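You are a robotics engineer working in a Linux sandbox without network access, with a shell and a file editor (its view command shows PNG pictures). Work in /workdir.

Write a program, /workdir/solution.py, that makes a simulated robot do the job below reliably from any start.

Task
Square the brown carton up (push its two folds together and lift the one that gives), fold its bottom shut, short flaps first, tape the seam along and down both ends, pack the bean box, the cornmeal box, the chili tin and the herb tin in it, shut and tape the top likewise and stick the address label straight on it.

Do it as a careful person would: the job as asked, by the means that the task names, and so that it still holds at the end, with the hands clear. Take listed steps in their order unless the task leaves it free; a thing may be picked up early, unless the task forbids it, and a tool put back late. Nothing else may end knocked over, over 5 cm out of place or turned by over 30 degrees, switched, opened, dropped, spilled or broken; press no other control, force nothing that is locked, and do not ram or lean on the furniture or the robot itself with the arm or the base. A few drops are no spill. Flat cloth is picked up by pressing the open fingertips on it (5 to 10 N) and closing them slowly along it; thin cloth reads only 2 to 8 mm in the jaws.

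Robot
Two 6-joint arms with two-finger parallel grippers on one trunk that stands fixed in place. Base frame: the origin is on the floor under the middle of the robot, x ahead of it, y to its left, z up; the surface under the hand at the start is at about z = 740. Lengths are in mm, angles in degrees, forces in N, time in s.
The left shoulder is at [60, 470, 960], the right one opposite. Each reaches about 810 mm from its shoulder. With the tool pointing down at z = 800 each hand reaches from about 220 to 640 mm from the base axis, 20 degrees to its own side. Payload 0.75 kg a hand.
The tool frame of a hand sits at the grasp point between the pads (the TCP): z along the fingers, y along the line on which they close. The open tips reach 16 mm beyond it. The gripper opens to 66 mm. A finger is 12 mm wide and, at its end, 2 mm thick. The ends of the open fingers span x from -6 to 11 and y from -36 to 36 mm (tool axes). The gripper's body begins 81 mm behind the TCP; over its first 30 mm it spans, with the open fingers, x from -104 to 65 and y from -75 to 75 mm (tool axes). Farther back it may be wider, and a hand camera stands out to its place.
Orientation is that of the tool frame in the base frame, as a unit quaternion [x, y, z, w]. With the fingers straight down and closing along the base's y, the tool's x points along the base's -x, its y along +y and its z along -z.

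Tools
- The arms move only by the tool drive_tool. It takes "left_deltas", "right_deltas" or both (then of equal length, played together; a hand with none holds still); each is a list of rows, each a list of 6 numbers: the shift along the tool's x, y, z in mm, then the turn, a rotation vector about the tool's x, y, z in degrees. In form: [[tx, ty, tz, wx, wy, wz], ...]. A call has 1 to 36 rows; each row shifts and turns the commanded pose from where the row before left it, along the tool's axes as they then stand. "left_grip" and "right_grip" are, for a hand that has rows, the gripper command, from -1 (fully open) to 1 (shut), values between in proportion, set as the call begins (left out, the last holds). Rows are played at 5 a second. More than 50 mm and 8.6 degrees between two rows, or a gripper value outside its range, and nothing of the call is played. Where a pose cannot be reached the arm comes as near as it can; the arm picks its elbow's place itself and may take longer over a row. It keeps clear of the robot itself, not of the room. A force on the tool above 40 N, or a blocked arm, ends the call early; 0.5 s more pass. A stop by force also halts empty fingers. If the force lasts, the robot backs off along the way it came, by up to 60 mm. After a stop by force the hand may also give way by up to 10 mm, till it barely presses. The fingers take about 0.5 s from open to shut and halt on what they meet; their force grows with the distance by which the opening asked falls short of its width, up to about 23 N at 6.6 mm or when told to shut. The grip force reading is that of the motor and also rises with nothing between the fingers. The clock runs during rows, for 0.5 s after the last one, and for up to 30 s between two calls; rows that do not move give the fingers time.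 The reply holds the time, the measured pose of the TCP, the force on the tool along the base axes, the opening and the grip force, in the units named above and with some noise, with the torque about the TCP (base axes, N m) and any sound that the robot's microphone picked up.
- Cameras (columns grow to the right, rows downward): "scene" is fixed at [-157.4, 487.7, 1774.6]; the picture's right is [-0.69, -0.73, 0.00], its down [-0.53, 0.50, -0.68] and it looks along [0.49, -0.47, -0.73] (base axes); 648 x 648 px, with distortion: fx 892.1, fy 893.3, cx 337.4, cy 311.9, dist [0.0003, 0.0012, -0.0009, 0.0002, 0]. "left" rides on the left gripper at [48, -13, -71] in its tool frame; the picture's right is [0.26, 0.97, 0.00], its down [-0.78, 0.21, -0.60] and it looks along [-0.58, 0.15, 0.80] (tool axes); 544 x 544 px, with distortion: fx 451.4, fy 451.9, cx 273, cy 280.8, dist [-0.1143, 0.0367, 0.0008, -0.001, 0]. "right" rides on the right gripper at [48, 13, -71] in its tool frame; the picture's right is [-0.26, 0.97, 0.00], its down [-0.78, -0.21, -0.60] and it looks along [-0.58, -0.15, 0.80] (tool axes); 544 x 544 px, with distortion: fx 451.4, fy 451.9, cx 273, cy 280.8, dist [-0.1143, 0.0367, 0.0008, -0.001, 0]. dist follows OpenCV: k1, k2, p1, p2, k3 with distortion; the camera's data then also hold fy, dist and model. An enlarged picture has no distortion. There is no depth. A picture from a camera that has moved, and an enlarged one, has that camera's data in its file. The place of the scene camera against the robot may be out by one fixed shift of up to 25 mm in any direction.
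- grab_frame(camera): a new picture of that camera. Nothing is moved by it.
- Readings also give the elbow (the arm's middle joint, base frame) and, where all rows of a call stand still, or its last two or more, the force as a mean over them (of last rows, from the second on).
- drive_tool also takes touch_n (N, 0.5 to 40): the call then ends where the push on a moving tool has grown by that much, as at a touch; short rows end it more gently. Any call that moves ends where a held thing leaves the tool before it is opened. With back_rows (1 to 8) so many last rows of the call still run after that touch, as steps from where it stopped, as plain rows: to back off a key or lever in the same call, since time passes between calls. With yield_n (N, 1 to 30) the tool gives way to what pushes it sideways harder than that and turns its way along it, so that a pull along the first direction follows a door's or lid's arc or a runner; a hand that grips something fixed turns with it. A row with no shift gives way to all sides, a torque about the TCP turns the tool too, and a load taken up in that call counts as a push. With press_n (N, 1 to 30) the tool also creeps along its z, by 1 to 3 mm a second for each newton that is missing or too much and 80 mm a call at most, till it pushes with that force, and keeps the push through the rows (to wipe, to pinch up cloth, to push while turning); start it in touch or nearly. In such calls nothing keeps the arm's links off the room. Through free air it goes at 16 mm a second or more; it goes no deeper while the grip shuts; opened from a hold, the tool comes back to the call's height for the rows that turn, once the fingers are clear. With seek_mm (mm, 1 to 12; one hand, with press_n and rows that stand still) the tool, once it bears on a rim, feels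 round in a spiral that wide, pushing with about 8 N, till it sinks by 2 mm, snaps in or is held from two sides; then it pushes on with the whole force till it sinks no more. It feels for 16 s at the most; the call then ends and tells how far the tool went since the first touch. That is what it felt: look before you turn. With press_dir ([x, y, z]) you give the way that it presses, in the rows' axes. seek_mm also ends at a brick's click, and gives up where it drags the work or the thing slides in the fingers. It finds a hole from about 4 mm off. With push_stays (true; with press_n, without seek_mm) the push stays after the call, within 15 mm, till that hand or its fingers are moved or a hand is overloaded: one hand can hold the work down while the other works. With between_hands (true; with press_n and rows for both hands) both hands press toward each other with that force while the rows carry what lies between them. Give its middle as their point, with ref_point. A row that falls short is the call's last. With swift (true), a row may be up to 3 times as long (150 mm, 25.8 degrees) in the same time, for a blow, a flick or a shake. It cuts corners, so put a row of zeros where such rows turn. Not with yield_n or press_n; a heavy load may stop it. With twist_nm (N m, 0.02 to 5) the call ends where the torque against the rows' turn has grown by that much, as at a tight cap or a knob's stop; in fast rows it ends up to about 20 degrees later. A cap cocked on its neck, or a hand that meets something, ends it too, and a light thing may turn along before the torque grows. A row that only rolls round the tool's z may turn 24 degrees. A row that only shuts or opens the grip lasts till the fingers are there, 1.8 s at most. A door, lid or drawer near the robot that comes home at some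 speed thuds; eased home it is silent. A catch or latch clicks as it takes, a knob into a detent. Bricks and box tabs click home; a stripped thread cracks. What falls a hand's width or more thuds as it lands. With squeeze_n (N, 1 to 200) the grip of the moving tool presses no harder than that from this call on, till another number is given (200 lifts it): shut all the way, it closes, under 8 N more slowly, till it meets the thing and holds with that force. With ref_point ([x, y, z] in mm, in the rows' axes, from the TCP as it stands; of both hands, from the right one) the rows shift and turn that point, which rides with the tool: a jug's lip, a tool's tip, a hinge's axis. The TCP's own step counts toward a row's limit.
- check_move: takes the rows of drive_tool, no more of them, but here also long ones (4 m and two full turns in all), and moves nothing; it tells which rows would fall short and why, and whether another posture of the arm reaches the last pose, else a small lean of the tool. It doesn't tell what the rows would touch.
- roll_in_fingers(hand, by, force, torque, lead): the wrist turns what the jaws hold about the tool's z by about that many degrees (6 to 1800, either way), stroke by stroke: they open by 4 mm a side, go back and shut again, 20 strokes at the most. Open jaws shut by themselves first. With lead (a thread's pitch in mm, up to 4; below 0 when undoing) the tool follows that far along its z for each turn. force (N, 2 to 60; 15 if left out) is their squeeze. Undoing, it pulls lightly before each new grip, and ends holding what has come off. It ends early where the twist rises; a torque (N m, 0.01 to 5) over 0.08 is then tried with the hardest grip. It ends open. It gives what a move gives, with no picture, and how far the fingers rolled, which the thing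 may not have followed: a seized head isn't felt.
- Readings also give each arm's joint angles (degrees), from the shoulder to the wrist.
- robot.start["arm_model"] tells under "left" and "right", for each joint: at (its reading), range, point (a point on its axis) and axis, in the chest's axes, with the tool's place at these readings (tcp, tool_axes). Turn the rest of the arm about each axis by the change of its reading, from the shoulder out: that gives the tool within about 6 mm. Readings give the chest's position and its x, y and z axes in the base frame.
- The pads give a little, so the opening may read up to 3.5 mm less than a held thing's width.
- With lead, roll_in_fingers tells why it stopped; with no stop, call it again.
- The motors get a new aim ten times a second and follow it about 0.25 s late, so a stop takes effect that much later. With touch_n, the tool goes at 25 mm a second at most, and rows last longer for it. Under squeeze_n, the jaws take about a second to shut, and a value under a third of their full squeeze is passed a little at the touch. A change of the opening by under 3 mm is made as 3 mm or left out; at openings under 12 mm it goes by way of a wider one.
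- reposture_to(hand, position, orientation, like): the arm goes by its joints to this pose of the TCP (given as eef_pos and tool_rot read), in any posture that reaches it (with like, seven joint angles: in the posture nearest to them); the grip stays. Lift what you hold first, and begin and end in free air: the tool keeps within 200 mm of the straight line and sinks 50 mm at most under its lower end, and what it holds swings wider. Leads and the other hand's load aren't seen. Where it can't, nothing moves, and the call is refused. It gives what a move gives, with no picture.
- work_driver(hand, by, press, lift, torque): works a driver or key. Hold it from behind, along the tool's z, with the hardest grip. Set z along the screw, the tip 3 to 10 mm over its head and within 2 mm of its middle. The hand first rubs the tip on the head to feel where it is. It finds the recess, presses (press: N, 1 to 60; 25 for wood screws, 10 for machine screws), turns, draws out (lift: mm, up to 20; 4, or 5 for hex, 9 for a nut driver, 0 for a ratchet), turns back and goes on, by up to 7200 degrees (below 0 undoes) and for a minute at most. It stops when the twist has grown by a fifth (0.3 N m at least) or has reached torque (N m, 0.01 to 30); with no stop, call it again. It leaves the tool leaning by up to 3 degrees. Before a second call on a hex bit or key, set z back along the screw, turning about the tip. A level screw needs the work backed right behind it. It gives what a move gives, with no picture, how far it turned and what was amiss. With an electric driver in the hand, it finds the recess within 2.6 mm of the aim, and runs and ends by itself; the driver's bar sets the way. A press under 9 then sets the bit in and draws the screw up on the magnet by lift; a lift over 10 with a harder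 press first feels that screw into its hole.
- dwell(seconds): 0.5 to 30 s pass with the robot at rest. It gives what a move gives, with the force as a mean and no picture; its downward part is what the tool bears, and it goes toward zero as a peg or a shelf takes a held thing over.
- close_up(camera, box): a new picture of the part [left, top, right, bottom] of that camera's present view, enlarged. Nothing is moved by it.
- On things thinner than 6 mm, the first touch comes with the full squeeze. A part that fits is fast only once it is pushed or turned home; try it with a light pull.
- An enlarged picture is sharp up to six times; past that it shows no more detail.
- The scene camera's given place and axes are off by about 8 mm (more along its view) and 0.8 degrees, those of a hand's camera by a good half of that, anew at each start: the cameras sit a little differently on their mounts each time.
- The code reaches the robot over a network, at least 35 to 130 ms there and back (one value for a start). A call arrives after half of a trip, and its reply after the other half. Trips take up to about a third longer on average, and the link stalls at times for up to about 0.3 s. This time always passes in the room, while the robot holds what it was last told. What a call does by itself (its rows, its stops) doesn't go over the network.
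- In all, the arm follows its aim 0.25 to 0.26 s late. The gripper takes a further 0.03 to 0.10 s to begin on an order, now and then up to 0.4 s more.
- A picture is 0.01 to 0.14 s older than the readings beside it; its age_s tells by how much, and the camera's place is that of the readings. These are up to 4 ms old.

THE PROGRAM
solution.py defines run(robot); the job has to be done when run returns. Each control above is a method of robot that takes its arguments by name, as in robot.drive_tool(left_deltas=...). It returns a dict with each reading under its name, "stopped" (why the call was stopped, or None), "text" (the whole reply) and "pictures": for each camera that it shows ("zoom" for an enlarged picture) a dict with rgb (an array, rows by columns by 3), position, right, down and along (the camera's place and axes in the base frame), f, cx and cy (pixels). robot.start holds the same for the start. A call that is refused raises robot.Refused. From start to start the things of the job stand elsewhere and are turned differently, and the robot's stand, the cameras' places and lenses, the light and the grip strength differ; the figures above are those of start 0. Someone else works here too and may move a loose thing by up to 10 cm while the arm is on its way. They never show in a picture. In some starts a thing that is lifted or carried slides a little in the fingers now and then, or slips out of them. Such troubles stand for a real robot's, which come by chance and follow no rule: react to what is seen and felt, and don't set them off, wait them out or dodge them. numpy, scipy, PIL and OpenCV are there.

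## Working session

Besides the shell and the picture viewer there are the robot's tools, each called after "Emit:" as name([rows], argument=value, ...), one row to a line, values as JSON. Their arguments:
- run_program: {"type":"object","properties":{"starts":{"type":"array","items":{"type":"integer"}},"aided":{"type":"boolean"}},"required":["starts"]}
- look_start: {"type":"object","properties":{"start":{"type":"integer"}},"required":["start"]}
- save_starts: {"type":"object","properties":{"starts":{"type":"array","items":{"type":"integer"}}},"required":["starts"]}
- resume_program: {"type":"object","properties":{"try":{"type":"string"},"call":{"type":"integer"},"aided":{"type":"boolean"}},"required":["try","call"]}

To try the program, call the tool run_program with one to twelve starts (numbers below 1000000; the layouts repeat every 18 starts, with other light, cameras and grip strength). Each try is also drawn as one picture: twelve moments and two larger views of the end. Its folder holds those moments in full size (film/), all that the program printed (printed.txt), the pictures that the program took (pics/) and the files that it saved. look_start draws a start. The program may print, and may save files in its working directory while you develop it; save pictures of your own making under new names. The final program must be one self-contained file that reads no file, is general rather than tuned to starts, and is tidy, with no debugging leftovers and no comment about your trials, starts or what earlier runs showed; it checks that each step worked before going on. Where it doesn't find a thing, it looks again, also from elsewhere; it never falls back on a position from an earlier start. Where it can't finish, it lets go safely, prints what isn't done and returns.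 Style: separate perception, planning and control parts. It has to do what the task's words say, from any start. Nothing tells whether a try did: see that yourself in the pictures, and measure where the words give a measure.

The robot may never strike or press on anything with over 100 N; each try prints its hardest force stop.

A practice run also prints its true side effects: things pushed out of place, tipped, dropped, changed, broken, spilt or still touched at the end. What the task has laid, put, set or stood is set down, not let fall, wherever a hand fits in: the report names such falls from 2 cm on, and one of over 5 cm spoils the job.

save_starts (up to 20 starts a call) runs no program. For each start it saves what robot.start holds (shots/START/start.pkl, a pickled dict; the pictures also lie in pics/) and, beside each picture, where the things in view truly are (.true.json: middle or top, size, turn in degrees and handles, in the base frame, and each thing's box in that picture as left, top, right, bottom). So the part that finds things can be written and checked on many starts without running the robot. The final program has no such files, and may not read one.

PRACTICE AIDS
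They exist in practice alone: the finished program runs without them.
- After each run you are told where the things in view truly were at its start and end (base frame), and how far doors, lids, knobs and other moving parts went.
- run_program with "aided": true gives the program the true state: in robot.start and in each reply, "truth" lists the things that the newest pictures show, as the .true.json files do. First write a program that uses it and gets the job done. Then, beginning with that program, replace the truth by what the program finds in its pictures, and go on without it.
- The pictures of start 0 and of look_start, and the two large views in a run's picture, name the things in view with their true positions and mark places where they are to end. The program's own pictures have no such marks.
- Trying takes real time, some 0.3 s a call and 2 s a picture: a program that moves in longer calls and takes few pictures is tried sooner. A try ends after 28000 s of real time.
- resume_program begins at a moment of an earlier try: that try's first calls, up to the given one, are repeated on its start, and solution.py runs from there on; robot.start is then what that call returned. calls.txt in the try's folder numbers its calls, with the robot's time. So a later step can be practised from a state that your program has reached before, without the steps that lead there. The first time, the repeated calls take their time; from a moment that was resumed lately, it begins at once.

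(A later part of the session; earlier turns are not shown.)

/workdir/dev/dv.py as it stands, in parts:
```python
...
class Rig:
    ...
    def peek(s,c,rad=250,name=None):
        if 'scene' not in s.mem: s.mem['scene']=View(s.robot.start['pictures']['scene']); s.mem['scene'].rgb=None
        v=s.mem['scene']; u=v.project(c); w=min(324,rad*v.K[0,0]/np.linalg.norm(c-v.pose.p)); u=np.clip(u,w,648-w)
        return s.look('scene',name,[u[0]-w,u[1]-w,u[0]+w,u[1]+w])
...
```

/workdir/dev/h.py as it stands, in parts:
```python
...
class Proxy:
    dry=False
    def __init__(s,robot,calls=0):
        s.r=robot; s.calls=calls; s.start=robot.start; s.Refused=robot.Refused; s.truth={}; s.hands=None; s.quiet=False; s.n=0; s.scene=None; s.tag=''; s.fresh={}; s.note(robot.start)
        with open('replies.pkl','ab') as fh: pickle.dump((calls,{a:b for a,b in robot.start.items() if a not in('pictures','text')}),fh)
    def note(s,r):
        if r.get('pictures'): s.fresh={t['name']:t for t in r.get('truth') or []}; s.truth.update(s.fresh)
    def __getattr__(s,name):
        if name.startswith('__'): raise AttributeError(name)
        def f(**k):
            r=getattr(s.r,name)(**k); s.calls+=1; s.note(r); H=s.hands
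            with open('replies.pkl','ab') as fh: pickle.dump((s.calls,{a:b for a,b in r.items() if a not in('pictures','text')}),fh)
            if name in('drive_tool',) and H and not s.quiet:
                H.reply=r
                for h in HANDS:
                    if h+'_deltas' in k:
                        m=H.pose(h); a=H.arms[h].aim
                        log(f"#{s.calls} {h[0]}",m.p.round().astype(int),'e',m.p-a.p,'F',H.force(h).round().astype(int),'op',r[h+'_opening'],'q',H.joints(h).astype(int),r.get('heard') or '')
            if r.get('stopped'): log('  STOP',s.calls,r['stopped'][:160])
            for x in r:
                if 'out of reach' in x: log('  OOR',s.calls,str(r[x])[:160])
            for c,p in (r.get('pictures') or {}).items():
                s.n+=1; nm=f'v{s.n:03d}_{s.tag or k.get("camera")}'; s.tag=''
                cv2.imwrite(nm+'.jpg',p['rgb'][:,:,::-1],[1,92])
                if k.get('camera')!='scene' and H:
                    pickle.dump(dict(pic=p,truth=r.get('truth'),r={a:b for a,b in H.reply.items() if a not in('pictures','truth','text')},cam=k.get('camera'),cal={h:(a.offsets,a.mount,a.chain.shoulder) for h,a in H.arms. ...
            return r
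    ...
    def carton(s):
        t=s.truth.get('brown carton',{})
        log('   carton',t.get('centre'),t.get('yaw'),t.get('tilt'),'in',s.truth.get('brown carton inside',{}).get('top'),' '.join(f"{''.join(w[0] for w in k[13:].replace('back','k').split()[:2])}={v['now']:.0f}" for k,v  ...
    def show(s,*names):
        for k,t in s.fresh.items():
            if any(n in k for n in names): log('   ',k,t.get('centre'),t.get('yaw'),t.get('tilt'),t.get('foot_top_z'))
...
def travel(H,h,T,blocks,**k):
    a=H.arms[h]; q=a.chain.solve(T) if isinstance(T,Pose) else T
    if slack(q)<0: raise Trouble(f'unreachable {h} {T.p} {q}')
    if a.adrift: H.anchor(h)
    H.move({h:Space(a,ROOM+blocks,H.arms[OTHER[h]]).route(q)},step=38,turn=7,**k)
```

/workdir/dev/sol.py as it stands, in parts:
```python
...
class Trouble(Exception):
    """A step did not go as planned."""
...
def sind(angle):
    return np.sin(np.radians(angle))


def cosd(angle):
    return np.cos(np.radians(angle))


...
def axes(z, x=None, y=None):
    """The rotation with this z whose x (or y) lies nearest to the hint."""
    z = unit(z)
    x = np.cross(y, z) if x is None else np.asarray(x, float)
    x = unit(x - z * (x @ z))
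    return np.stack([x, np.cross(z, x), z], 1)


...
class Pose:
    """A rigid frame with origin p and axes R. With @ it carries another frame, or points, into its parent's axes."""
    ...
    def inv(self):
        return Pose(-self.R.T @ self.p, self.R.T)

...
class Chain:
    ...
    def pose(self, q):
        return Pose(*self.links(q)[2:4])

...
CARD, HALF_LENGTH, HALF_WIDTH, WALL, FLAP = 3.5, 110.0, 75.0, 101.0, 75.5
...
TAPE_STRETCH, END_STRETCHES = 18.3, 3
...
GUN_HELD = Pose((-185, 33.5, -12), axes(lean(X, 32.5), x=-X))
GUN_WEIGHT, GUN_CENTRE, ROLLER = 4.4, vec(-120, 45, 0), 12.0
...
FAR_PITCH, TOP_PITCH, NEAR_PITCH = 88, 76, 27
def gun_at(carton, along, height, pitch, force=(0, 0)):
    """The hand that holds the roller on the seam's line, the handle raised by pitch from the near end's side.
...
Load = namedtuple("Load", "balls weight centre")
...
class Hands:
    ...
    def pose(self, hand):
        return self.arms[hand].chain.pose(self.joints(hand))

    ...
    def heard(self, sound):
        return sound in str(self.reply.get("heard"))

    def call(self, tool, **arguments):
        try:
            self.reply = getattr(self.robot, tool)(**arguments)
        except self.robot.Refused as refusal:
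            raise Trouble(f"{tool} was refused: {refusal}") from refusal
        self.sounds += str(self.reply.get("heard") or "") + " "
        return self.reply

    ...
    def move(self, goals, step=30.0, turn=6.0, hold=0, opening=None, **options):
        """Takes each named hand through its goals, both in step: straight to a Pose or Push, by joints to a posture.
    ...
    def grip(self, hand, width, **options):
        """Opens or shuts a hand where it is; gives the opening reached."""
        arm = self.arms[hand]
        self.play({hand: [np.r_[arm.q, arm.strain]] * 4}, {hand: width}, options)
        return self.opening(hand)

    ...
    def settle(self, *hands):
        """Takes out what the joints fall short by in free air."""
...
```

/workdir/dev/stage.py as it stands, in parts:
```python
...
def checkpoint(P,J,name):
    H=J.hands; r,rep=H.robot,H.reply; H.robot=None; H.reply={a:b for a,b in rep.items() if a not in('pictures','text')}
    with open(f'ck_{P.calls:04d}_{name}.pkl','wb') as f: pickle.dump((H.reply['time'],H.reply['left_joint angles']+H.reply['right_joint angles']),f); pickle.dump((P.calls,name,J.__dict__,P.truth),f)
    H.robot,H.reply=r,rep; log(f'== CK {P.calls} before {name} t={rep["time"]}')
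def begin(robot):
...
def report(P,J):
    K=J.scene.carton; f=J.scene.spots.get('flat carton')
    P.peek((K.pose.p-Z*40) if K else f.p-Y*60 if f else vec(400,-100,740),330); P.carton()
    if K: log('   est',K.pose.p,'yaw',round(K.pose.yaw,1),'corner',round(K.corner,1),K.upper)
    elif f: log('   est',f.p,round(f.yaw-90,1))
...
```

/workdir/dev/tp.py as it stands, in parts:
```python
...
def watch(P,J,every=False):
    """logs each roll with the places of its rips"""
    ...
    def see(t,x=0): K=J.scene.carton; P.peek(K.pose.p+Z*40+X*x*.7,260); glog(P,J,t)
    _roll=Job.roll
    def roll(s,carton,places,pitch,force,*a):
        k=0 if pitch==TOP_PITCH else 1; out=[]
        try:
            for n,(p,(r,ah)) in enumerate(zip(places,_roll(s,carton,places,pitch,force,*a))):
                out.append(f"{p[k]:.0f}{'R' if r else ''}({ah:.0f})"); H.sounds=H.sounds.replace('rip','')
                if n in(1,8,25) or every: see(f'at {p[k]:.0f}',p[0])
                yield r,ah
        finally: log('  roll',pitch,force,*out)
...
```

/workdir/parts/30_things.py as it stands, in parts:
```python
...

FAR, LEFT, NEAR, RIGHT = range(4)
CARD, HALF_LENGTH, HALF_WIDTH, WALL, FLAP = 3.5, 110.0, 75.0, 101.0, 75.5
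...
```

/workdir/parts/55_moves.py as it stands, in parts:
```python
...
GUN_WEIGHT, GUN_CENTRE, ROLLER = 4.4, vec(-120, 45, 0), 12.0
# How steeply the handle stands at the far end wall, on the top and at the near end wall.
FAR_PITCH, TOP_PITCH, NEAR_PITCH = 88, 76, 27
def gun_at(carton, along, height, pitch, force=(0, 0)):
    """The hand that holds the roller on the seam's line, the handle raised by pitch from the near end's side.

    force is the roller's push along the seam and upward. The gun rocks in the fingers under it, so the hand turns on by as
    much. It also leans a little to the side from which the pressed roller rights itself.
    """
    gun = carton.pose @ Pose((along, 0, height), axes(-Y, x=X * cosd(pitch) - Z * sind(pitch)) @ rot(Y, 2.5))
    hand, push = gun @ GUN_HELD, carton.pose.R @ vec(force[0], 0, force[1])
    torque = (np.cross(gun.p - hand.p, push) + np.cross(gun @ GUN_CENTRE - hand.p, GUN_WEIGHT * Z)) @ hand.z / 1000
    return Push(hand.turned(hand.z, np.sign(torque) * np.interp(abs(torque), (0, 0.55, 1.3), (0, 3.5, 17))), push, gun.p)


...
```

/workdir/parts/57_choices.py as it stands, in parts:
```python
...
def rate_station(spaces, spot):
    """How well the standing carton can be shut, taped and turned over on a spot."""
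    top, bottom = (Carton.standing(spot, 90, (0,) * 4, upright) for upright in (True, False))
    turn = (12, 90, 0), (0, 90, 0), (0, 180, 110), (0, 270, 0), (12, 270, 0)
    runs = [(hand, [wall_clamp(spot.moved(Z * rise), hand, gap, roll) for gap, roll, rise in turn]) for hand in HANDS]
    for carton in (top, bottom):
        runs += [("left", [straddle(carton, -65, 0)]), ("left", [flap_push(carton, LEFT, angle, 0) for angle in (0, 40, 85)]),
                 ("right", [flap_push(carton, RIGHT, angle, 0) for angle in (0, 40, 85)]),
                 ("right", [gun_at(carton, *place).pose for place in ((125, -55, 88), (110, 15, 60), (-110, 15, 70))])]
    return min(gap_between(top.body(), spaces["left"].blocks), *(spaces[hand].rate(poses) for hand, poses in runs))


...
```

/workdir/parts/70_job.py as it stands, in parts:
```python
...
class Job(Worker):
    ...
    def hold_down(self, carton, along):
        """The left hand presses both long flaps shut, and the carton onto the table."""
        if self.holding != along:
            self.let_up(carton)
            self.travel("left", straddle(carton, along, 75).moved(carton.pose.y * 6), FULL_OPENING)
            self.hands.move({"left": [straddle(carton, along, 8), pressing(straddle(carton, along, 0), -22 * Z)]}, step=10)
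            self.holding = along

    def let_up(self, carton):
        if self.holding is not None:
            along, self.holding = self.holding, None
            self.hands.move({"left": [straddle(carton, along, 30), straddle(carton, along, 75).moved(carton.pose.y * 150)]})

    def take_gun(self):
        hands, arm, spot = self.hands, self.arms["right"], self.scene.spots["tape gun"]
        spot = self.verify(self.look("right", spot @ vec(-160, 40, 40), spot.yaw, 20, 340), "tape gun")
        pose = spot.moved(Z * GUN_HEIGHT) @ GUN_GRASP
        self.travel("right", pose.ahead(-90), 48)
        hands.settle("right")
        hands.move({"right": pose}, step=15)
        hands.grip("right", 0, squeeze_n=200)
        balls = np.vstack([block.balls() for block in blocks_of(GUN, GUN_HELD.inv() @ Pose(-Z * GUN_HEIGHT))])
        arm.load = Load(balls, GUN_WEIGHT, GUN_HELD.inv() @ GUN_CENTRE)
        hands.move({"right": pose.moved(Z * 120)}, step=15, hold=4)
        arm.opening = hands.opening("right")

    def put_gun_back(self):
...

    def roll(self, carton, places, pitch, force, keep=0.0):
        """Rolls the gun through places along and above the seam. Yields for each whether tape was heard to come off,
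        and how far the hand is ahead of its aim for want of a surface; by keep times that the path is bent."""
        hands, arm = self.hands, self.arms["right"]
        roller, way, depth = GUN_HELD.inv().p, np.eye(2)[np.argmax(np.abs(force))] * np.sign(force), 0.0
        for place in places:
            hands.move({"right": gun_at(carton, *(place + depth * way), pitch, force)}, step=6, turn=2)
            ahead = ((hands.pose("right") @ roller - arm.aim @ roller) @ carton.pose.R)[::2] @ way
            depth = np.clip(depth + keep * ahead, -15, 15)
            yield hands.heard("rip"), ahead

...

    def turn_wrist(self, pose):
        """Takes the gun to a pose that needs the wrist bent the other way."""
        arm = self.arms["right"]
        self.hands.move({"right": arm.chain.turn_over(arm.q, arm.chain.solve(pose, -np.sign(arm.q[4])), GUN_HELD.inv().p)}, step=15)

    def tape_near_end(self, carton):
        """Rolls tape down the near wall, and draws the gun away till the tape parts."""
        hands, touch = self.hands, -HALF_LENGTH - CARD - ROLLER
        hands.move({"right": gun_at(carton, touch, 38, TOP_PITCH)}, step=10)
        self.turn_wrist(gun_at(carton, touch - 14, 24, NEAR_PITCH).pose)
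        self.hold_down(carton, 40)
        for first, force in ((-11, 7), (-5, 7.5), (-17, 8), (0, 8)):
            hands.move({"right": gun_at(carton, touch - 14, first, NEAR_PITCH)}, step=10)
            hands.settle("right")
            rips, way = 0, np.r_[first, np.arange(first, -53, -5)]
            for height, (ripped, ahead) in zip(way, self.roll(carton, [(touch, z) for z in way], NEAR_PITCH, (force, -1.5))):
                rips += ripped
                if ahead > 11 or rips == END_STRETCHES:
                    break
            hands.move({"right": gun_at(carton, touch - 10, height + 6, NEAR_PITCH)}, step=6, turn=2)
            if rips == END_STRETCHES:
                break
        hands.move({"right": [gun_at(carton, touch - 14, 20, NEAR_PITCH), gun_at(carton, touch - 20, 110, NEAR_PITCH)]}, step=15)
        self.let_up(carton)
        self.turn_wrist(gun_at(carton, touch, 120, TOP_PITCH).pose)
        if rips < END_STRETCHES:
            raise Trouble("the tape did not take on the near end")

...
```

View /workdir/pics/a.jpg

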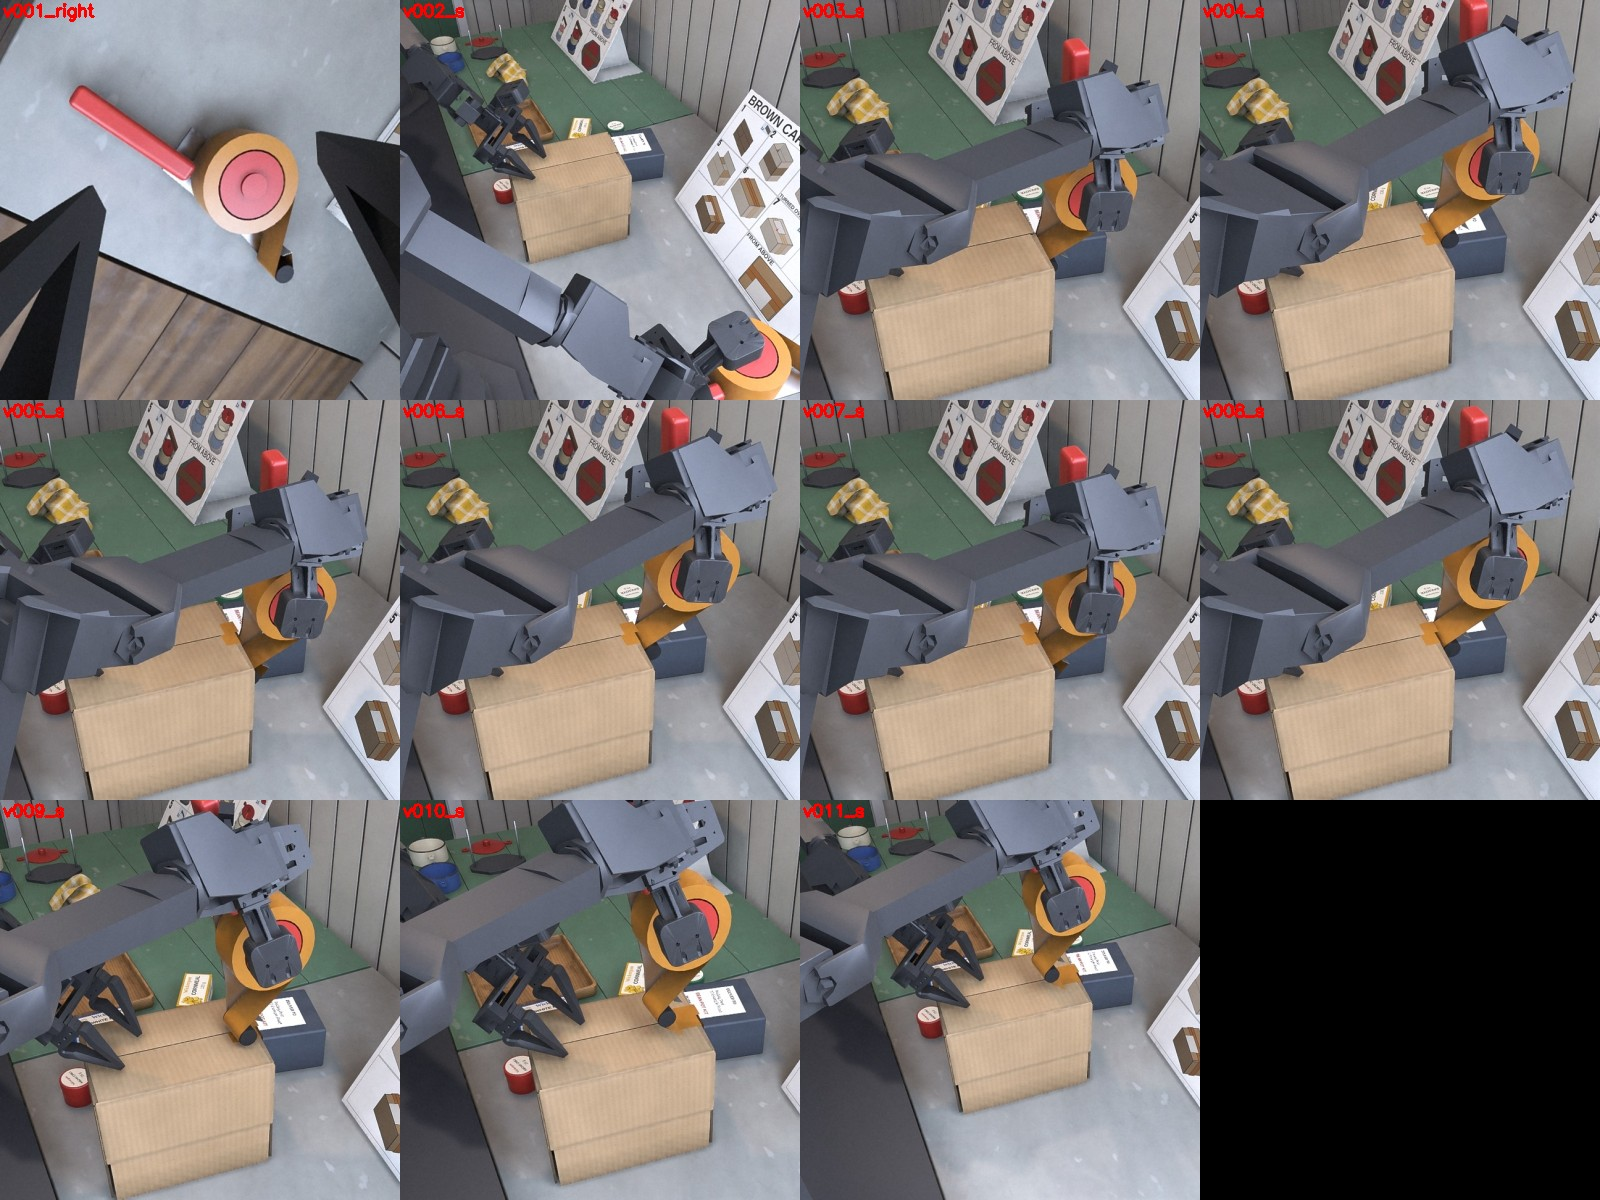

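```bash
cd /workdir
./py - <<'E'
p='parts/70_job.py'; s=open(p).read()
i=s.index('    def roll(self'); j=s.index('    def turn_wrist')
s=s[:i]+'''    def roll(self, carton, places, pitch, force):
        """Rolls the gun through places along and above the seam, making up for the arm's lag, and on the top for its force.

        Yields for each place whether tape was heard to come off, and how far the hand is ahead of its aim for want of a surface.
        """
        hands, roller, shift = self.hands, GUN_HELD.inv().p, np.zeros(2)
        way = np.eye(2)[np.argmax(np.abs(force))] * np.sign(force)
        for place in places:
            hands.move({"right": gun_at(carton, *(place + shift), pitch, force)}, step=6, turn=2)
            error = ((hands.pose("right") @ roller - self.arms["right"].aim @ roller) @ carton.pose.R)[::2]
            shift -= 0.5 * (error + shift) * (way == 0)
            if way[1]:
                shift[1] += 0.3 * (hands.force("right")[2] + GUN_WEIGHT + force[1])
            shift = np.clip(shift, -16, 16)
            yield hands.heard("rip"), error @ way

    def tape_far_end(self, carton):
        """Rolls tape up the far wall and over its rim."""
        hands, touch = self.hands, HALF_LENGTH + CARD + ROLLER
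        self.hold_down(carton, -55)
        self.travel("right", gun_at(carton, touch + 32, -48, FAR_PITCH).pose)
        for force in (6.5, 7, 7.5):
            hands.move({"right": gun_at(carton, touch + 14, -48, FAR_PITCH)}, step=10)
            rips = [ripped for ripped, _ in self.roll(carton, [(touch, z) for z in range(-48, 13, 5)], FAR_PITCH, (-force, 0))]
            hands.move({"right": [gun_at(carton, touch + 10, 20, FAR_PITCH), gun_at(carton, touch + 14, 40, FAR_PITCH)]}, step=8, turn=2)
            if sum(rips) > END_STRETCHES:
                return
        raise Trouble("the tape did not take on the far end")

    def tape_top(self, carton):
        """Rolls tape along the seam; the left hand makes way once half of it holds the flaps."""
        hands, top, first, last = self.hands, ROLLER + CARD / 2, HALF_LENGTH - 22, TAPE_STRETCH - HALF_LENGTH
        self.hold_down(carton, -55)
        hands.move({"right": [gun_at(carton, first, top + height, TOP_PITCH) for height in (26, 10)]}, step=10)
        way, taken = np.r_[first, first, np.arange(first, -HALF_LENGTH, -6)], first
        for along, (ripped, _) in zip(way, self.roll(carton, [(x, top) for x in way], TOP_PITCH, (0, -13))):
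            taken = along if ripped else taken
            if along < -8:
                self.let_up(carton)
            if taken - along > 1.5 * TAPE_STRETCH or taken < last:
                break
        hands.move({"right": gun_at(carton, along, top + 26, TOP_PITCH)}, step=10)
        if taken - along > 1.5 * TAPE_STRETCH:
            raise Trouble("the tape did not take along the top")

'''+s[j:]
s=s.replace('''NEAR_PITCH)}, step=10)
            hands.settle("right")
''','''NEAR_PITCH)}, step=10)
''')
s=s.replace('''        arm.load = Load(balls, GUN_WEIGHT, GUN_HELD.inv() @ GUN_CENTRE)
''','''        arm.load, arm.trim = Load(balls, GUN_WEIGHT, GUN_HELD.inv() @ GUN_CENTRE), np.zeros(6)
''')
open(p,'w').write(s)
p='dev/h.py'; s=open(p).read()
s=s.replace("""s.calls+=1; s.note(r); H=s.hands
""","""s.calls+=1; s.note(r); H=s.hands
            if name=='close_up': s.owed+=str(r.get('heard') or '')
            elif s.owed: r['heard']=s.owed+' '+str(r.get('heard') or ''); s.owed=''
""").replace("    dry=False\n","    dry=False; owed=''\n")
open(p,'w').write(s)
E
./build
```

```text
(no output)
```

Emit:
resume_program(try="079_start9", call=224, aided=true)

```text
start 9: the program ran to its end; ended at 649 s after 155 calls; force stops 0; side effects: parcel gun is still touched; parcel gun does not stay where it was left; picture: runs/088_start9/film.png
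truly, at the start (base frame, mm): brown carton middle [389.0, -235.0, 742.0], turned -118.0 degrees; bean box middle [282.0, -37.0, 760.0], turned -14.0 degrees; brown carton inside top [350.0, -214.0, 818.0], turned -118.0 degrees; cornmeal box middle [427.0, -15.0, 760.0], turned 56.0 degrees; chili tin middle [262.0, 57.0, 760.0], turned 108.0 degrees; herb tin middle [442.0, 104.0, 760.0], turned -178.0 degrees; address label middle [570.0, 36.0, 815.0], turned -102.0 degrees; brown carton left bottom flap middle [331.0, -164.0, 748.0], turned to 0.0 degrees (shut 90.0, open 0.0); brown carton front bottom flap middle [311.0, -193.0, 742.0], turned to 0.0 degrees (shut 90.0, open 0.0); brown carton left wall middle [406.0, -204.0, 748.0], turned to 2.0 degrees (shut 90.0, open 0.0); brown carton back bottom flap middle [240.0, -325.0, 751.0], turned to 0.0 degrees (shut 90.0, open 0.0); brown carton back wall middle [318.0, -367.0, 751.0], turned to 178.0 degrees (shut 90.0, open 0.0); brown carton right bottom flap middle [227.0, -358.0, 744.0], turned to -0.0 degrees (shut 90.0, open 0.0); brown carton left top flap middle [481.0, -244.0, 748.0], turned to 0.0 degrees (shut 90.0, open 0.0); brown carton front top flap middle [468.0, -277.0, 742.0], turned to 0.0 degrees (shut 90.0, open 0.0); brown carton right wall middle [302.0, -398.0, 744.0], turned to 2.0 degrees (shut 90.0, open 0.0)
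truly, at the end (base frame, mm): brown carton middle [380.0, -19.0, 866.0], turned 175.0 degrees; bean box middle [338.0, 183.0, 760.0], turned 0.0 degrees; brown carton inside top [372.0, -96.0, 911.0], turned 175.0 degrees; cornmeal box middle [515.0, 203.0, 760.0], turned 60.0 degrees; chili tin middle [262.0, 57.0, 760.0], turned 108.0 degrees; herb tin middle [609.0, 172.0, 760.0], turned -178.0 degrees; address label middle [570.0, 36.0, 815.0], turned -102.0 degrees; red tape gun middle [258.0, -106.0, 1182.0], turned -42.0 degrees; brown carton front bottom flap middle [376.0, -57.0, 917.0], turned to 90.3 degrees (shut 90.0, open 0.0); brown carton left bottom flap middle [443.0, -101.0, 913.0], turned to 90.1 degrees (shut 90.0, open 0.0); brown carton right bottom flap middle [296.0, -90.0, 913.0], turned to 90.3 degrees (shut 90.0, open 0.0); brown carton back bottom flap middle [363.0, -133.0, 917.0], turned to 90.3 degrees (shut 90.0, open 0.0); brown carton left wall middle [481.0, -106.0, 866.0], turned to 87.6 degrees (shut 90.0, open 0.0); brown carton right wall middle [258.0, -85.0, 866.0], turned to 87.6 degrees (shut 90.0, open 0.0); brown carton back wall middle [359.0, -171.0, 866.0], turned to 92.4 degrees (shut 90.0, open 0.0); brown carton left top flap middle [481.0, -106.0, 782.0], turned to 0.0 degrees (shut 90.0, open 0.0)
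truly, parts that move: brown carton left bottom flap turns from 90 (shut) to 0 (open) degrees: 0 at the start, 0 to 90.4 on the way, 90.1 at the end; brown carton front bottom flap turns from 90 (shut) to 0 (open) degrees: 0 at the start, 0 to 90.4 on the way, 90.3 at the end; brown carton left wall turns from 90 (shut) to 0 (open) degrees: 2 at the start, 2 to 87.6 on the way, 87.6 at the end; brown carton back bottom flap turns from 90 (shut) to 0 (open) degrees: 0 at the start, 0 to 90.4 on the way, 90.3 at the end; brown carton back wall turns from 90 (shut) to 0 (open) degrees: 178 at the start, 92.4 to 178 on the way, 92.4 at the end; brown carton right bottom flap turns from 90 (shut) to 0 (open) degrees: -0 at the start, -0 to 90.5 on the way, 90.3 at the end; brown carton left top flap turns from 90 (shut) to 0 (open) degrees: 0 at the start, 0 to 0 on the way, 0 at the end; brown carton front top flap turns from 90 (shut) to 0 (open) degrees: 0 at the start, 0 to 0 on the way, 0 at the end
```

```bash
cd /workdir && N=60 W=330 ./last 5 320
```

```text
/workdir/runs/088_start9
resumed (np.float64(0.0), '/workdir/runs/079_start9/ck_0224_take_gun.pkl')
  taken slant 36 rock 0 tcp [-184   36   -8] roller [ 230 -519  -49] tilt 57 yaw 6 e [ 2  0 -1] Mz -0.04 F [ 0 -1 -7] 21.8 [ 374 -101]
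  at -43 slant 36 rock -11 tcp [-184   35  -11] roller [122  13 -48] tilt -5 yaw -0 e [  3   1 -10] Mz -0.81 F [ 7 -1 -8] 23.7 [ 373 -101]
  at -8 slant 36 rock -12 tcp [-184   35  -11] roller [124  15  -7] tilt -6 yaw 1 e [ 1  2 -8] Mz -0.84 F [ 6 -1 -8] 23.8 [ 373 -101]
  roll 88 (-6.5, 0) -48(-3) -43(-2) -38(-2) -33(-2) -28(-1) -23(-0) -18R(-0) -13(-1) -8(-1) -3(0) 2(6) 7R(6) 12(15)
  at -43 slant 35 rock -12 tcp [-187   36  -13] roller [121   9 -52] tilt -4 yaw -0 e [  2   0 -10] Mz -0.99 F [ 6 -1 -7] 23.8 snap [ 373 -101]
  at -8 slant 34 rock -12 tcp [-187   35  -13] roller [121   8  -6] tilt -4 yaw -0 e [ 2  2 -6] Mz -0.83 F [ 5 -2 -6] 23.9 [ 373 -101]
  roll 88 (-7, 0) -48(-4) -43(-2) -38R(-2) -33R(-1) -28(-1) -23(-1) -18(-1) -13R(-1) -8(-1) -3(-1) 2R(1) 7(5) 12(9)
  at 88 slant 32 rock -2 tcp [-187   34  -13] roller [94  5 14] tilt -2 yaw 2 e [2 2 0] Mz -0.33 F [ 4  3 11] 21.6 [ 373 -103]
  at 52 slant 31 rock -2 tcp [-188   34  -13] roller [54 -6 14] tilt -1 yaw 1 e [ 5 -4 -2] Mz -0.33 F [5 1 9] 21.6 [ 373 -103]
  at -50 slant 31 rock -3 tcp [-187   33  -13] roller [-44  -9  14] tilt -0 yaw 1 e [ 5 -2 -4] Mz -0.32 F [4 0 9] 21.7 [373 -99]
  roll 76 (0, -13) 88(-2) 88(-1) 88(-0) 82R(1) 76(2) 70(2) 64R(3) 58(3) 52(2) 46R(4) 40(3) 34(5) 28R(4) 22(5) 16(5) 10R(5) 4(5) -2(5) -8R(5) -14(4) -20(4) -26(3) -32R(4) -38(4) -44(4) -50R(3) -56(4) -62(4) -68R(4) -74(4) -80(3) -86R(3) -92(3) -98(4) -104R(4)
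  up slant 32 rock -2 tcp [-186   33  -14] roller [-99  -2  38] tilt -2 yaw 2 e [-1  2 -1] Mz 0.12 F [-2 -3 -6] 21.7 [373 -99]
== CK 311 before near t=570.7
  at -11 slant 31 rock 8 tcp [-186   31  -14] roller [-131    2   -9] tilt -1 yaw 2 e [-5  4  1] Mz 0.78 F [-9  4 -1] 22.1 [ 373 -102]
  at -46 slant 26 rock 9 tcp [-186   32  -15] roller [-131  -17  -47] tilt 1 yaw -3 e [-1  3  1] Mz 0.62 F [-7  1  0] 22.4 [ 373 -101]
  roll 27 (7, -1.5) -11R(-6) -11(-5) -16(-2) -21(-2) -26(-2) -31(-2) -36(-2) -41(-1) -46(-1) -51(-1)
  at -5 slant 27 rock 10 tcp [-187   32  -14] roller [-129  -22  -13] tilt 1 yaw -3 e [ 0 -1 -7] Mz 1.04 F [-7  0 -6] 22.8 [ 373 -100]
  at -40 slant 23 rock 11 tcp [-186   33  -15] roller [-132  -29  -44] tilt 2 yaw -6 e [1 2 1] Mz 0.72 F [-7  1  1] 22.8 [ 373 -100]
  roll 27 (7.5, -1.5) -5(-1) -5(-1) -10(-0) -15(-0) -20(-0) -25(0) -30(0) -35(0) -40(1) -45(0) -50(0)
  at -17 slant 23 rock 12 tcp [-186   32  -15] roller [-134  -36  -28] tilt 3 yaw -7 e [ 3 -1 -7] Mz 1.03 F [-6  2 -8] 23.2 [ 374 -101]
  at -52 slant 21 rock 12 tcp [-187   32  -16] roller [-134  -39  -59] tilt 3 yaw -8 e [ 3  0 -1] Mz 0.70 F [-7  1  0] 23.5 [ 374 -100]
  roll 27 (8, -1.5) -17(1) -17(1) -22(2) -27(2) -32(2) -37(2) -42(2) -47(2) -52(2)
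  at 0 slant 22 rock 12 tcp [-187   32  -16] roller [-134  -41  -11] tilt 3 yaw -8 e [ 3 -1 -6] Mz 1.14 F [-8  0 -8] 23.5 [ 374 -100]
  at -35 slant 21 rock 12 tcp [-187   33  -16] roller [-134  -40  -41] tilt 3 yaw -9 e [4 2 1] Mz 0.82 F [-9  0  1] 23.7 [374 -99]
  roll 27 (8, -1.5) 0(3) 0(2) -5(3) -10(3) -15(3) -20(3) -25(3) -30(3) -35(3) -40(3) -45(3) -50(3)
TROUBLE the tape did not take on the near end
  trouble slant 21 rock 4 tcp [-189   34  -16] roller [-136  -39  118] tilt 8 yaw -4 e [ 1  1 -2] Mz 0.07 F [-2 -3 -7] 20.9 snap [372 -96]
   carton [380.0, -19.0, 866.0] 175.0 90 in [372.0, -96.0, 911.0] kb=90 kt=3 kw=92 fb=90 ft=-0 lb=90 lt=0 lw=88 rb=90 rt=0 rw=88
   est [372.1 -99.  916.5] yaw -5.8 corner 87.5 [90.3 93.2 89.2 91.9]
== CK 379 before flip t=649.2
```

View /workdir/pics/a.jpg

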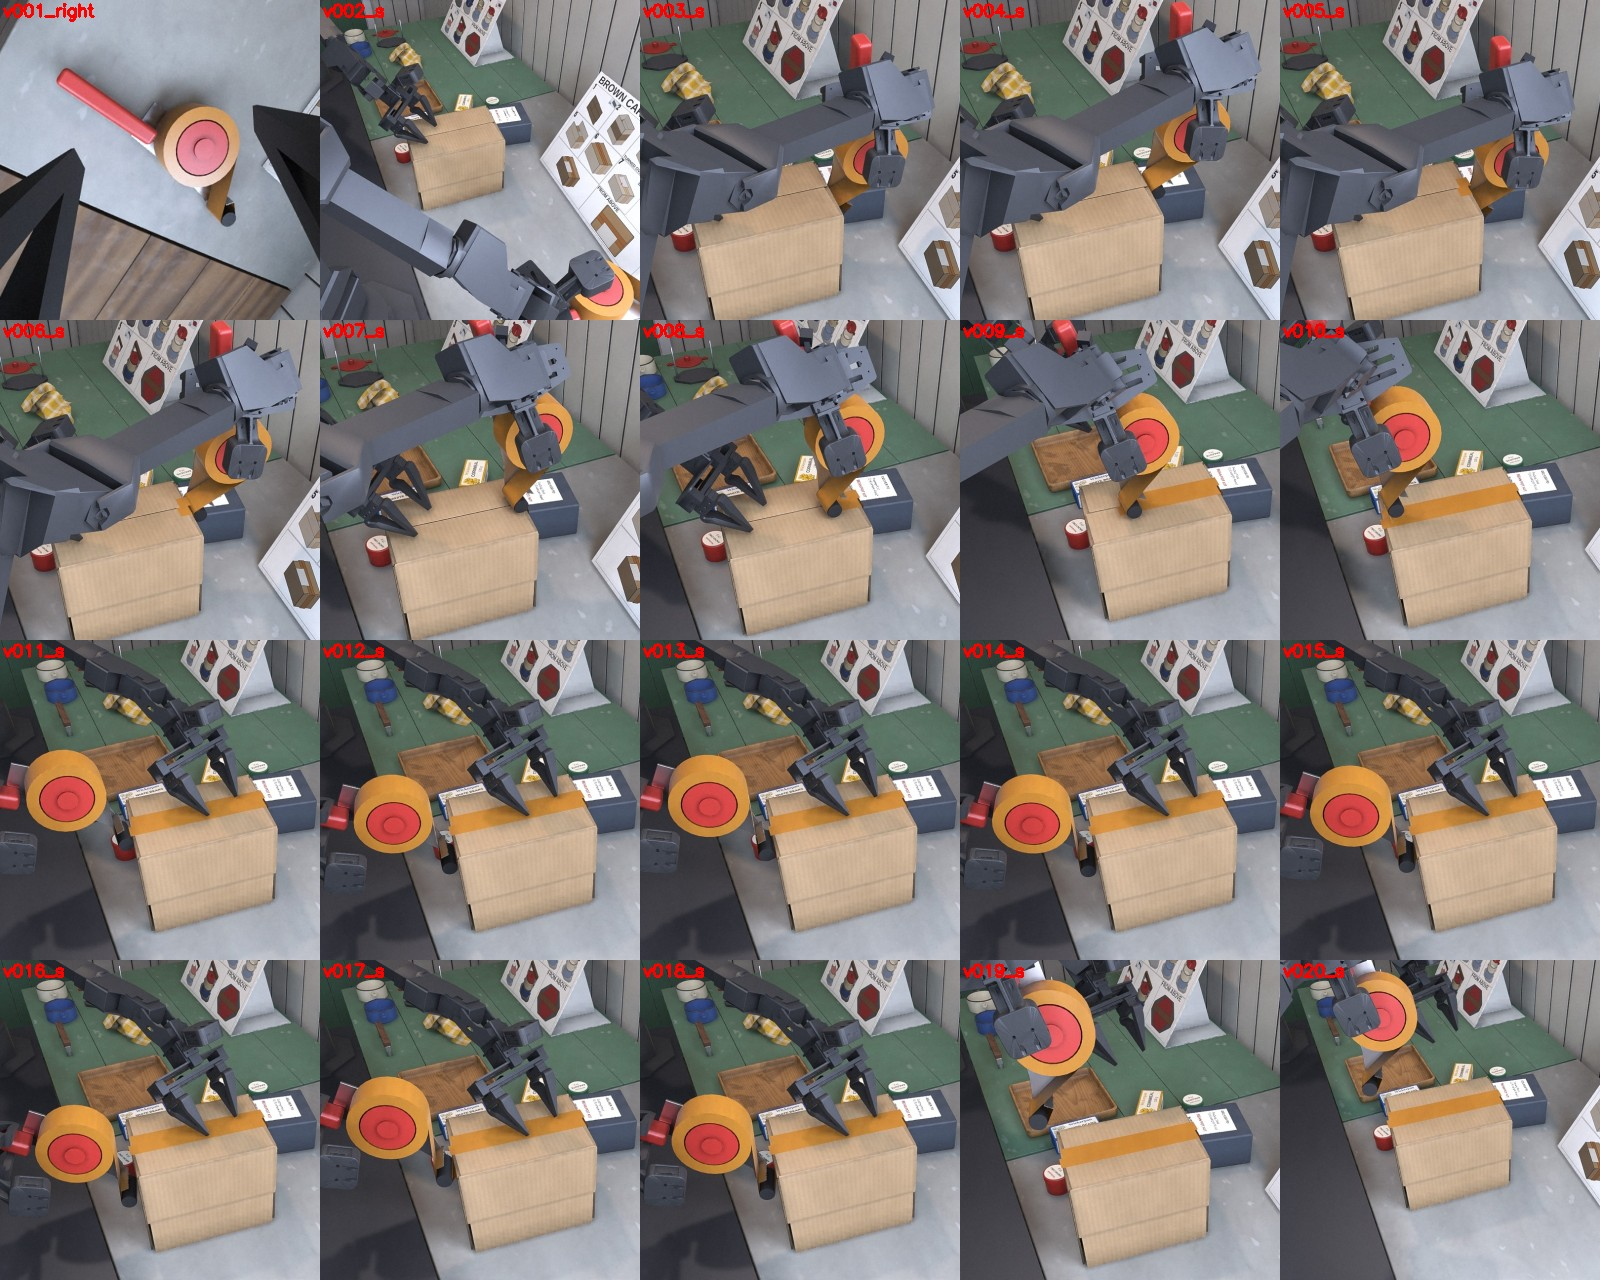

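```bash
cd /workdir
./py - <<'E'
import re
p='parts/55_moves.py'; s=open(p).read()
i=s.index('# How steeply the handle'); j=s.index('    hand, push = gun @ GUN_HELD')
s=s[:i]+'''# For each face that is taped: how steeply the handle stands, and how far the gun has swung sideways by then.
GUN_STANCES = {FAR: (92, 9), TOP: (76, -4), NEAR: (20, -3)}


def gun_at(carton, face, along, height, force=(0, 0)):
    """The hand that holds the roller on the seam's line, for a face of the carton.

    force is the roller's push along the seam and upward. The gun rocks in the fingers under it, so the hand turns on by as
    much. It also leans a little to the side from which the pressed roller rights itself.
    """
    pitch, swung = GUN_STANCES[face]
    R = rot(Z, (carton.corner - 90) * (face != TOP)) @ axes(-Y, x=X * cosd(pitch) - Z * sind(pitch)) @ rot(Y, 2)
    gun = carton.pose @ Pose((along, -swung, height), R)
'''+s[j:]
open(p,'w').write(s)
p='parts/30_things.py'; s=open(p).read()
s=s.replace('FAR, LEFT, NEAR, RIGHT = range(4)','FAR, LEFT, NEAR, RIGHT, TOP = range(5)')
open(p,'w').write(s)
p='parts/57_choices.py'; s=open(p).read()
s=s.replace("((125, -55, 88), (110, 15, 60), (-110, 15, 70))","((FAR, 140, -48), (FAR, 140, 40), (TOP, -110, 15))")
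open(p,'w').write(s)
p='parts/70_job.py'; s=open(p).read()
s=re.sub(r'gun_at\(carton, ([^()]*?), (FAR|TOP|NEAR)_PITCH\)',r'gun_at(carton, \2, \1)',s)
s=re.sub(r'self.roll\(carton, (\[.*?\]), (FAR|TOP|NEAR)_PITCH, ',r'self.roll(carton, \2, \1, ',s)
s=s.replace('def roll(self, carton, places, pitch, force)','def roll(self, carton, face, places, force)').replace('gun_at(carton, *(place + shift), pitch, force)','gun_at(carton, face, *(place + shift), force)')
s=s.replace("for force in (6.5, 7, 7.5):","for force in (6.8, 7.3, 7.8):").replace("(force, -1.5)","(force, -0.5)").replace("((-11, 7), (-5, 7.5), (-17, 8), (0, 8))","((-12, 6.5), (-6, 7), (-18, 7.5))").replace("np.arange(first, -53, -5)","np.arange(first, -49, -5)")
open(p,'w').write(s); print([l for l in s.split('\n') if 'PITCH' in l])
p='dev/tp.py'; s=open(p).read()
s=s.replace('carton,places,pitch,force','carton,pitch,places,force').replace('TOP_PITCH','TOP')
open(p,'w').write(s)
E
./build
cat > dev/exp.py <<'E'
from tp import *
def run(robot):
    P,J,n=begin(robot); P.quiet=True
    H=J.hands; K=J.scene.carton; H.sounds=''; see=watch(P,J,True)
    try:
        J.tape_near_end(K); see('off'); P.quiet=False; J.put_gun_back(); P.peek(H.pose('right').p,300); P.show('gun'); log(J.scene.spots['tape gun']@vec(-141.5,50.5,29),J.scene.spots['tape gun'].yaw)
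    except Trouble as e: log('TROUBLE',e); see('trouble')
    report(P,J); H.call('dwell',seconds=0.5); checkpoint(P,J,'flip')
E
```

```text
[]
```

Emit:
resume_program(try="088_start9", call=311, aided=true)

```text
start 9: the program ran to its end; ended at 636 s after 70 calls; force stops 0; side effects: parcel gun is still touched; picture: runs/089_start9/film.png
truly, at the start (base frame, mm): brown carton middle [389.0, -235.0, 742.0], turned -118.0 degrees; bean box middle [282.0, -37.0, 760.0], turned -14.0 degrees; brown carton inside top [350.0, -214.0, 818.0], turned -118.0 degrees; cornmeal box middle [427.0, -15.0, 760.0], turned 56.0 degrees; chili tin middle [262.0, 57.0, 760.0], turned 108.0 degrees; herb tin middle [442.0, 104.0, 760.0], turned -178.0 degrees; address label middle [570.0, 36.0, 815.0], turned -102.0 degrees; brown carton left bottom flap middle [331.0, -164.0, 748.0], turned to 0.0 degrees (shut 90.0, open 0.0); brown carton front bottom flap middle [311.0, -193.0, 742.0], turned to 0.0 degrees (shut 90.0, open 0.0); brown carton left wall middle [406.0, -204.0, 748.0], turned to 2.0 degrees (shut 90.0, open 0.0); brown carton back bottom flap middle [240.0, -325.0, 751.0], turned to 0.0 degrees (shut 90.0, open 0.0); brown carton back wall middle [318.0, -367.0, 751.0], turned to 178.0 degrees (shut 90.0, open 0.0); brown carton right bottom flap middle [227.0, -358.0, 744.0], turned to -0.0 degrees (shut 90.0, open 0.0); brown carton left top flap middle [481.0, -244.0, 748.0], turned to 0.0 degrees (shut 90.0, open 0.0); brown carton front top flap middle [468.0, -277.0, 742.0], turned to 0.0 degrees (shut 90.0, open 0.0); brown carton right wall middle [302.0, -398.0, 744.0], turned to 2.0 degrees (shut 90.0, open 0.0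)
truly, at the end (base frame, mm): brown carton middle [380.0, -21.0, 866.0], turned 174.0 degrees; bean box middle [338.0, 183.0, 760.0], turned 0.0 degrees; brown carton inside top [373.0, -97.0, 911.0], turned 174.0 degrees; cornmeal box middle [515.0, 203.0, 760.0], turned 60.0 degrees; chili tin middle [262.0, 57.0, 760.0], turned 108.0 degrees; herb tin middle [609.0, 172.0, 760.0], turned -178.0 degrees; address label middle [570.0, 36.0, 815.0], turned -102.0 degrees; red tape gun middle [255.0, -100.0, 1185.0], turned -48.0 degrees; brown carton front bottom flap middle [377.0, -59.0, 917.0], turned to 90.3 degrees (shut 90.0, open 0.0); brown carton left bottom flap middle [443.0, -102.0, 913.0], turned to 90.2 degrees (shut 90.0, open 0.0); brown carton right bottom flap middle [296.0, -91.0, 913.0], turned to 90.2 degrees (shut 90.0, open 0.0); brown carton back bottom flap middle [363.0, -135.0, 917.0], turned to 90.3 degrees (shut 90.0, open 0.0); brown carton left wall middle [481.0, -108.0, 866.0], turned to 87.6 degrees (shut 90.0, open 0.0); brown carton right wall middle [259.0, -86.0, 866.0], turned to 87.6 degrees (shut 90.0, open 0.0); brown carton back wall middle [359.0, -173.0, 866.0], turned to 92.4 degrees (shut 90.0, open 0.0); brown carton left top flap middle [481.0, -108.0, 782.0], turned to 0.0 degrees (shut 90.0, open 0.0)
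truly, parts that move: brown carton left bottom flap turns from 90 (shut) to 0 (open) degrees: 0 at the start, 0 to 90.4 on the way, 90.2 at the end; brown carton front bottom flap turns from 90 (shut) to 0 (open) degrees: 0 at the start, 0 to 90.4 on the way, 90.3 at the end; brown carton left wall turns from 90 (shut) to 0 (open) degrees: 2 at the start, 2 to 87.6 on the way, 87.6 at the end; brown carton back bottom flap turns from 90 (shut) to 0 (open) degrees: 0 at the start, 0 to 90.4 on the way, 90.3 at the end; brown carton back wall turns from 90 (shut) to 0 (open) degrees: 178 at the start, 92.4 to 178 on the way, 92.4 at the end; brown carton right bottom flap turns from 90 (shut) to 0 (open) degrees: -0 at the start, -0 to 90.5 on the way, 90.2 at the end; brown carton left top flap turns from 90 (shut) to 0 (open) degrees: 0 at the start, 0 to 0 on the way, 0 at the end; brown carton front top flap turns from 90 (shut) to 0 (open) degrees: 0 at the start, 0 to 0 on the way, 0 at the end
```

```bash
cd /workdir && N=60 W=200 ./last 5 320
```

```text
/workdir/runs/089_start9
resumed (np.float64(0.0), '/workdir/runs/088_start9/ck_0311_near.pkl')
  at -12 slant 29 rock 9 tcp [-187   30  -14] roller [-129   -5  -19] tilt -1 yaw -4 e [-1  2 -3] Mz 0.72 F [-8  3 -5] 22.4 [ 373 -102]
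  at -12 slant 29 rock 9 tcp [-187   30  -14] roller [-129   -5  -18] tilt -1 yaw -4 e [ 0  2 -4] Mz 0.75 F [-6  4 -6] 22.4 [ 373 -102]
  at -17 slant 29 rock 9 tcp [-187   30  -14] roller [-129   -3  -19] tilt -1 yaw -3 e [-1  2  0] Mz 0.54 F [-6  1 -1] 22.4 [ 373 -102]
  at -22 slant 29 rock 9 tcp [-187   31  -14] roller [-129   -4  -22] tilt -1 yaw -3 e [-1  2  1] Mz 0.51 F [-8  2  0] 22.4 [ 373 -101]
  at -27 slant 28 rock 10 tcp [-187   31  -14] roller [-130   -5  -30] tilt -1 yaw -4 e [-1  2  2] Mz 0.40 F [-7  1  2] 22.4 [ 373 -101]
  at -32 slant 28 rock 9 tcp [-187   30  -14] roller [-129   -6  -35] tilt -1 yaw -4 e [-1  2  1] Mz 0.59 F [-8  2  1] 22.4 [ 373 -101]
  at -37 slant 28 rock 10 tcp [-186   31  -14] roller [-131   -7  -41] tilt -1 yaw -5 e [-1  2  2] Mz 0.52 F [-8  2  2] 22.4 [ 373 -101]
  at -42 slant 28 rock 9 tcp [-187   31  -14] roller [-130   -8  -49] tilt -1 yaw -5 e [-1  2  1] Mz 0.43 F [-6  0  0] 22.4 [ 373 -101]
  at -47 slant 27 rock 9 tcp [-187   31  -14] roller [-130  -10  -52] tilt -0 yaw -5 e [-1  2 -1] Mz 0.47 F [-6  1  1] 22.4 [ 373 -101]
  roll 2 (6.5, -0.5) -12R(-1) -12(-1) -17(-1) -22(-1) -27(-1) -32(-1) -37R(-0) -42(-1) -47(-1)
  at -6 slant 27 rock 10 tcp [-187   30  -14] roller [-131  -15  -16] tilt 1 yaw -6 e [ 1  1 -4] Mz 1.10 F [-8  3 -6] 22.7 [ 373 -101]
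  at -6 slant 27 rock 11 tcp [-187   31  -14] roller [-132  -15  -17] tilt -0 yaw -7 e [ 2  0 -4] Mz 0.94 F [-6  2 -7] 23.0 [ 373 -101]
  at -11 slant 27 rock 11 tcp [-187   31  -14] roller [-131  -14  -15] tilt -0 yaw -6 e [ 2  1 -1] Mz 0.88 F [-7  1 -1] 23.0 [ 373 -101]
  at -16 slant 26 rock 11 tcp [-187   31  -15] roller [-131  -15  -16] tilt -0 yaw -7 e [1 2 3] Mz 0.55 F [-8  1  1] 23.0 [ 373 -101]
  at -21 slant 25 rock 11 tcp [-187   31  -15] roller [-132  -18  -25] tilt 0 yaw -8 e [1 3 2] Mz 0.53 F [-7  1  0] 23.0 [ 373 -101]
  at -26 slant 25 rock 10 tcp [-187   31  -15] roller [-131  -17  -30] tilt 0 yaw -8 e [1 3 2] Mz 0.51 F [-8  1  1] 23.0 [ 373 -101]
  at -31 slant 25 rock 11 tcp [-187   32  -15] roller [-132  -21  -38] tilt 0 yaw -8 e [2 1 2] Mz 0.63 F [-7  2 -2] 23.0 [ 373 -101]
  at -36 slant 25 rock 11 tcp [-187   31  -15] roller [-132  -20  -44] tilt 0 yaw -8 e [1 2 0] Mz 0.48 F [-6  1  0] 23.0 [ 373 -101]
  at -41 slant 24 rock 11 tcp [-187   32  -15] roller [-133  -23  -49] tilt 1 yaw -9 e [2 2 1] Mz 0.45 F [-7  1  0] 23.0 [ 373 -101]
  at -46 slant 24 rock 10 tcp [-186   32  -15] roller [-132  -24  -51] tilt 1 yaw -9 e [1 2 1] Mz 0.46 F [-7  3  1] 23.0 [ 373 -101]
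  roll 2 (7, -0.5) -6(-1) -6(0) -11(1) -16(1) -21(1) -26(1) -31(2) -36(1) -41(1) -46(1)
  at -18 slant 23 rock 11 tcp [-186   31  -15] roller [-134  -28  -32] tilt 2 yaw -10 e [ 3  0 -7] Mz 1.15 F [-6  4 -8] 23.0 [ 373 -101]
  at -18 slant 24 rock 11 tcp [-187   31  -15] roller [-132  -28  -28] tilt 2 yaw -9 e [ 3 -1 -6] Mz 1.09 F [ -6   0 -10] 23.2 [ 373 -101]
  at -23 slant 23 rock 12 tcp [-187   31  -15] roller [-134  -29  -28] tilt 1 yaw -11 e [ 3  0 -3] Mz 0.85 F [-6  2 -2] 23.2 [ 373 -101]
  at -28 slant 22 rock 12 tcp [-187   32  -16] roller [-134  -31  -28] tilt 1 yaw -11 e [3 2 1] Mz 0.61 F [-7  3  1] 23.2 [ 373 -101]
  at -33 slant 22 rock 12 tcp [-186   32  -16] roller [-134  -31  -36] tilt 2 yaw -11 e [3 1 1] Mz 0.54 F [-6  2  1] 23.2 [ 373 -101]
  at -38 slant 21 rock 12 tcp [-186   33  -16] roller [-134  -33  -41] tilt 2 yaw -12 e [3 1 2] Mz 0.47 F [-7  2  0] 23.2 [ 373 -101]
  at -43 slant 21 rock 11 tcp [-186   32  -16] roller [-134  -36  -49] tilt 2 yaw -12 e [3 1 1] Mz 0.52 F [-6  2  0] 23.2 [ 373 -101]
  at -48 slant 20 rock 11 tcp [-187   32  -16] roller [-136  -39  -55] tilt 2 yaw -13 e [3 1 0] Mz 0.46 F [-7  0  0] 23.2 [ 374 -101]
  roll 2 (7.5, -0.5) -18(1) -18(2) -23(2) -28(3) -33(3) -38(3) -43(3) -48(3)
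TROUBLE the tape did not take on the near end
  trouble slant 20 rock 4 tcp [-189   35  -16] roller [-140  -40  121] tilt 10 yaw -3 e [-2  3  0] Mz 0.11 F [-2 -2 -7] 21.0 snap [373 -97]
   carton [380.0, -21.0, 866.0] 174.0 90 in [373.0, -97.0, 911.0] kb=90 kt=3 kw=92 fb=90 ft=-0 lb=90 lt=0 lw=88 rb=90 rt=0 rw=88
   est [372.1 -99.  916.5] yaw -5.8 corner 87.5 [90.3 93.2 89.2 91.9]
== CK 381 before flip t=636.3
```

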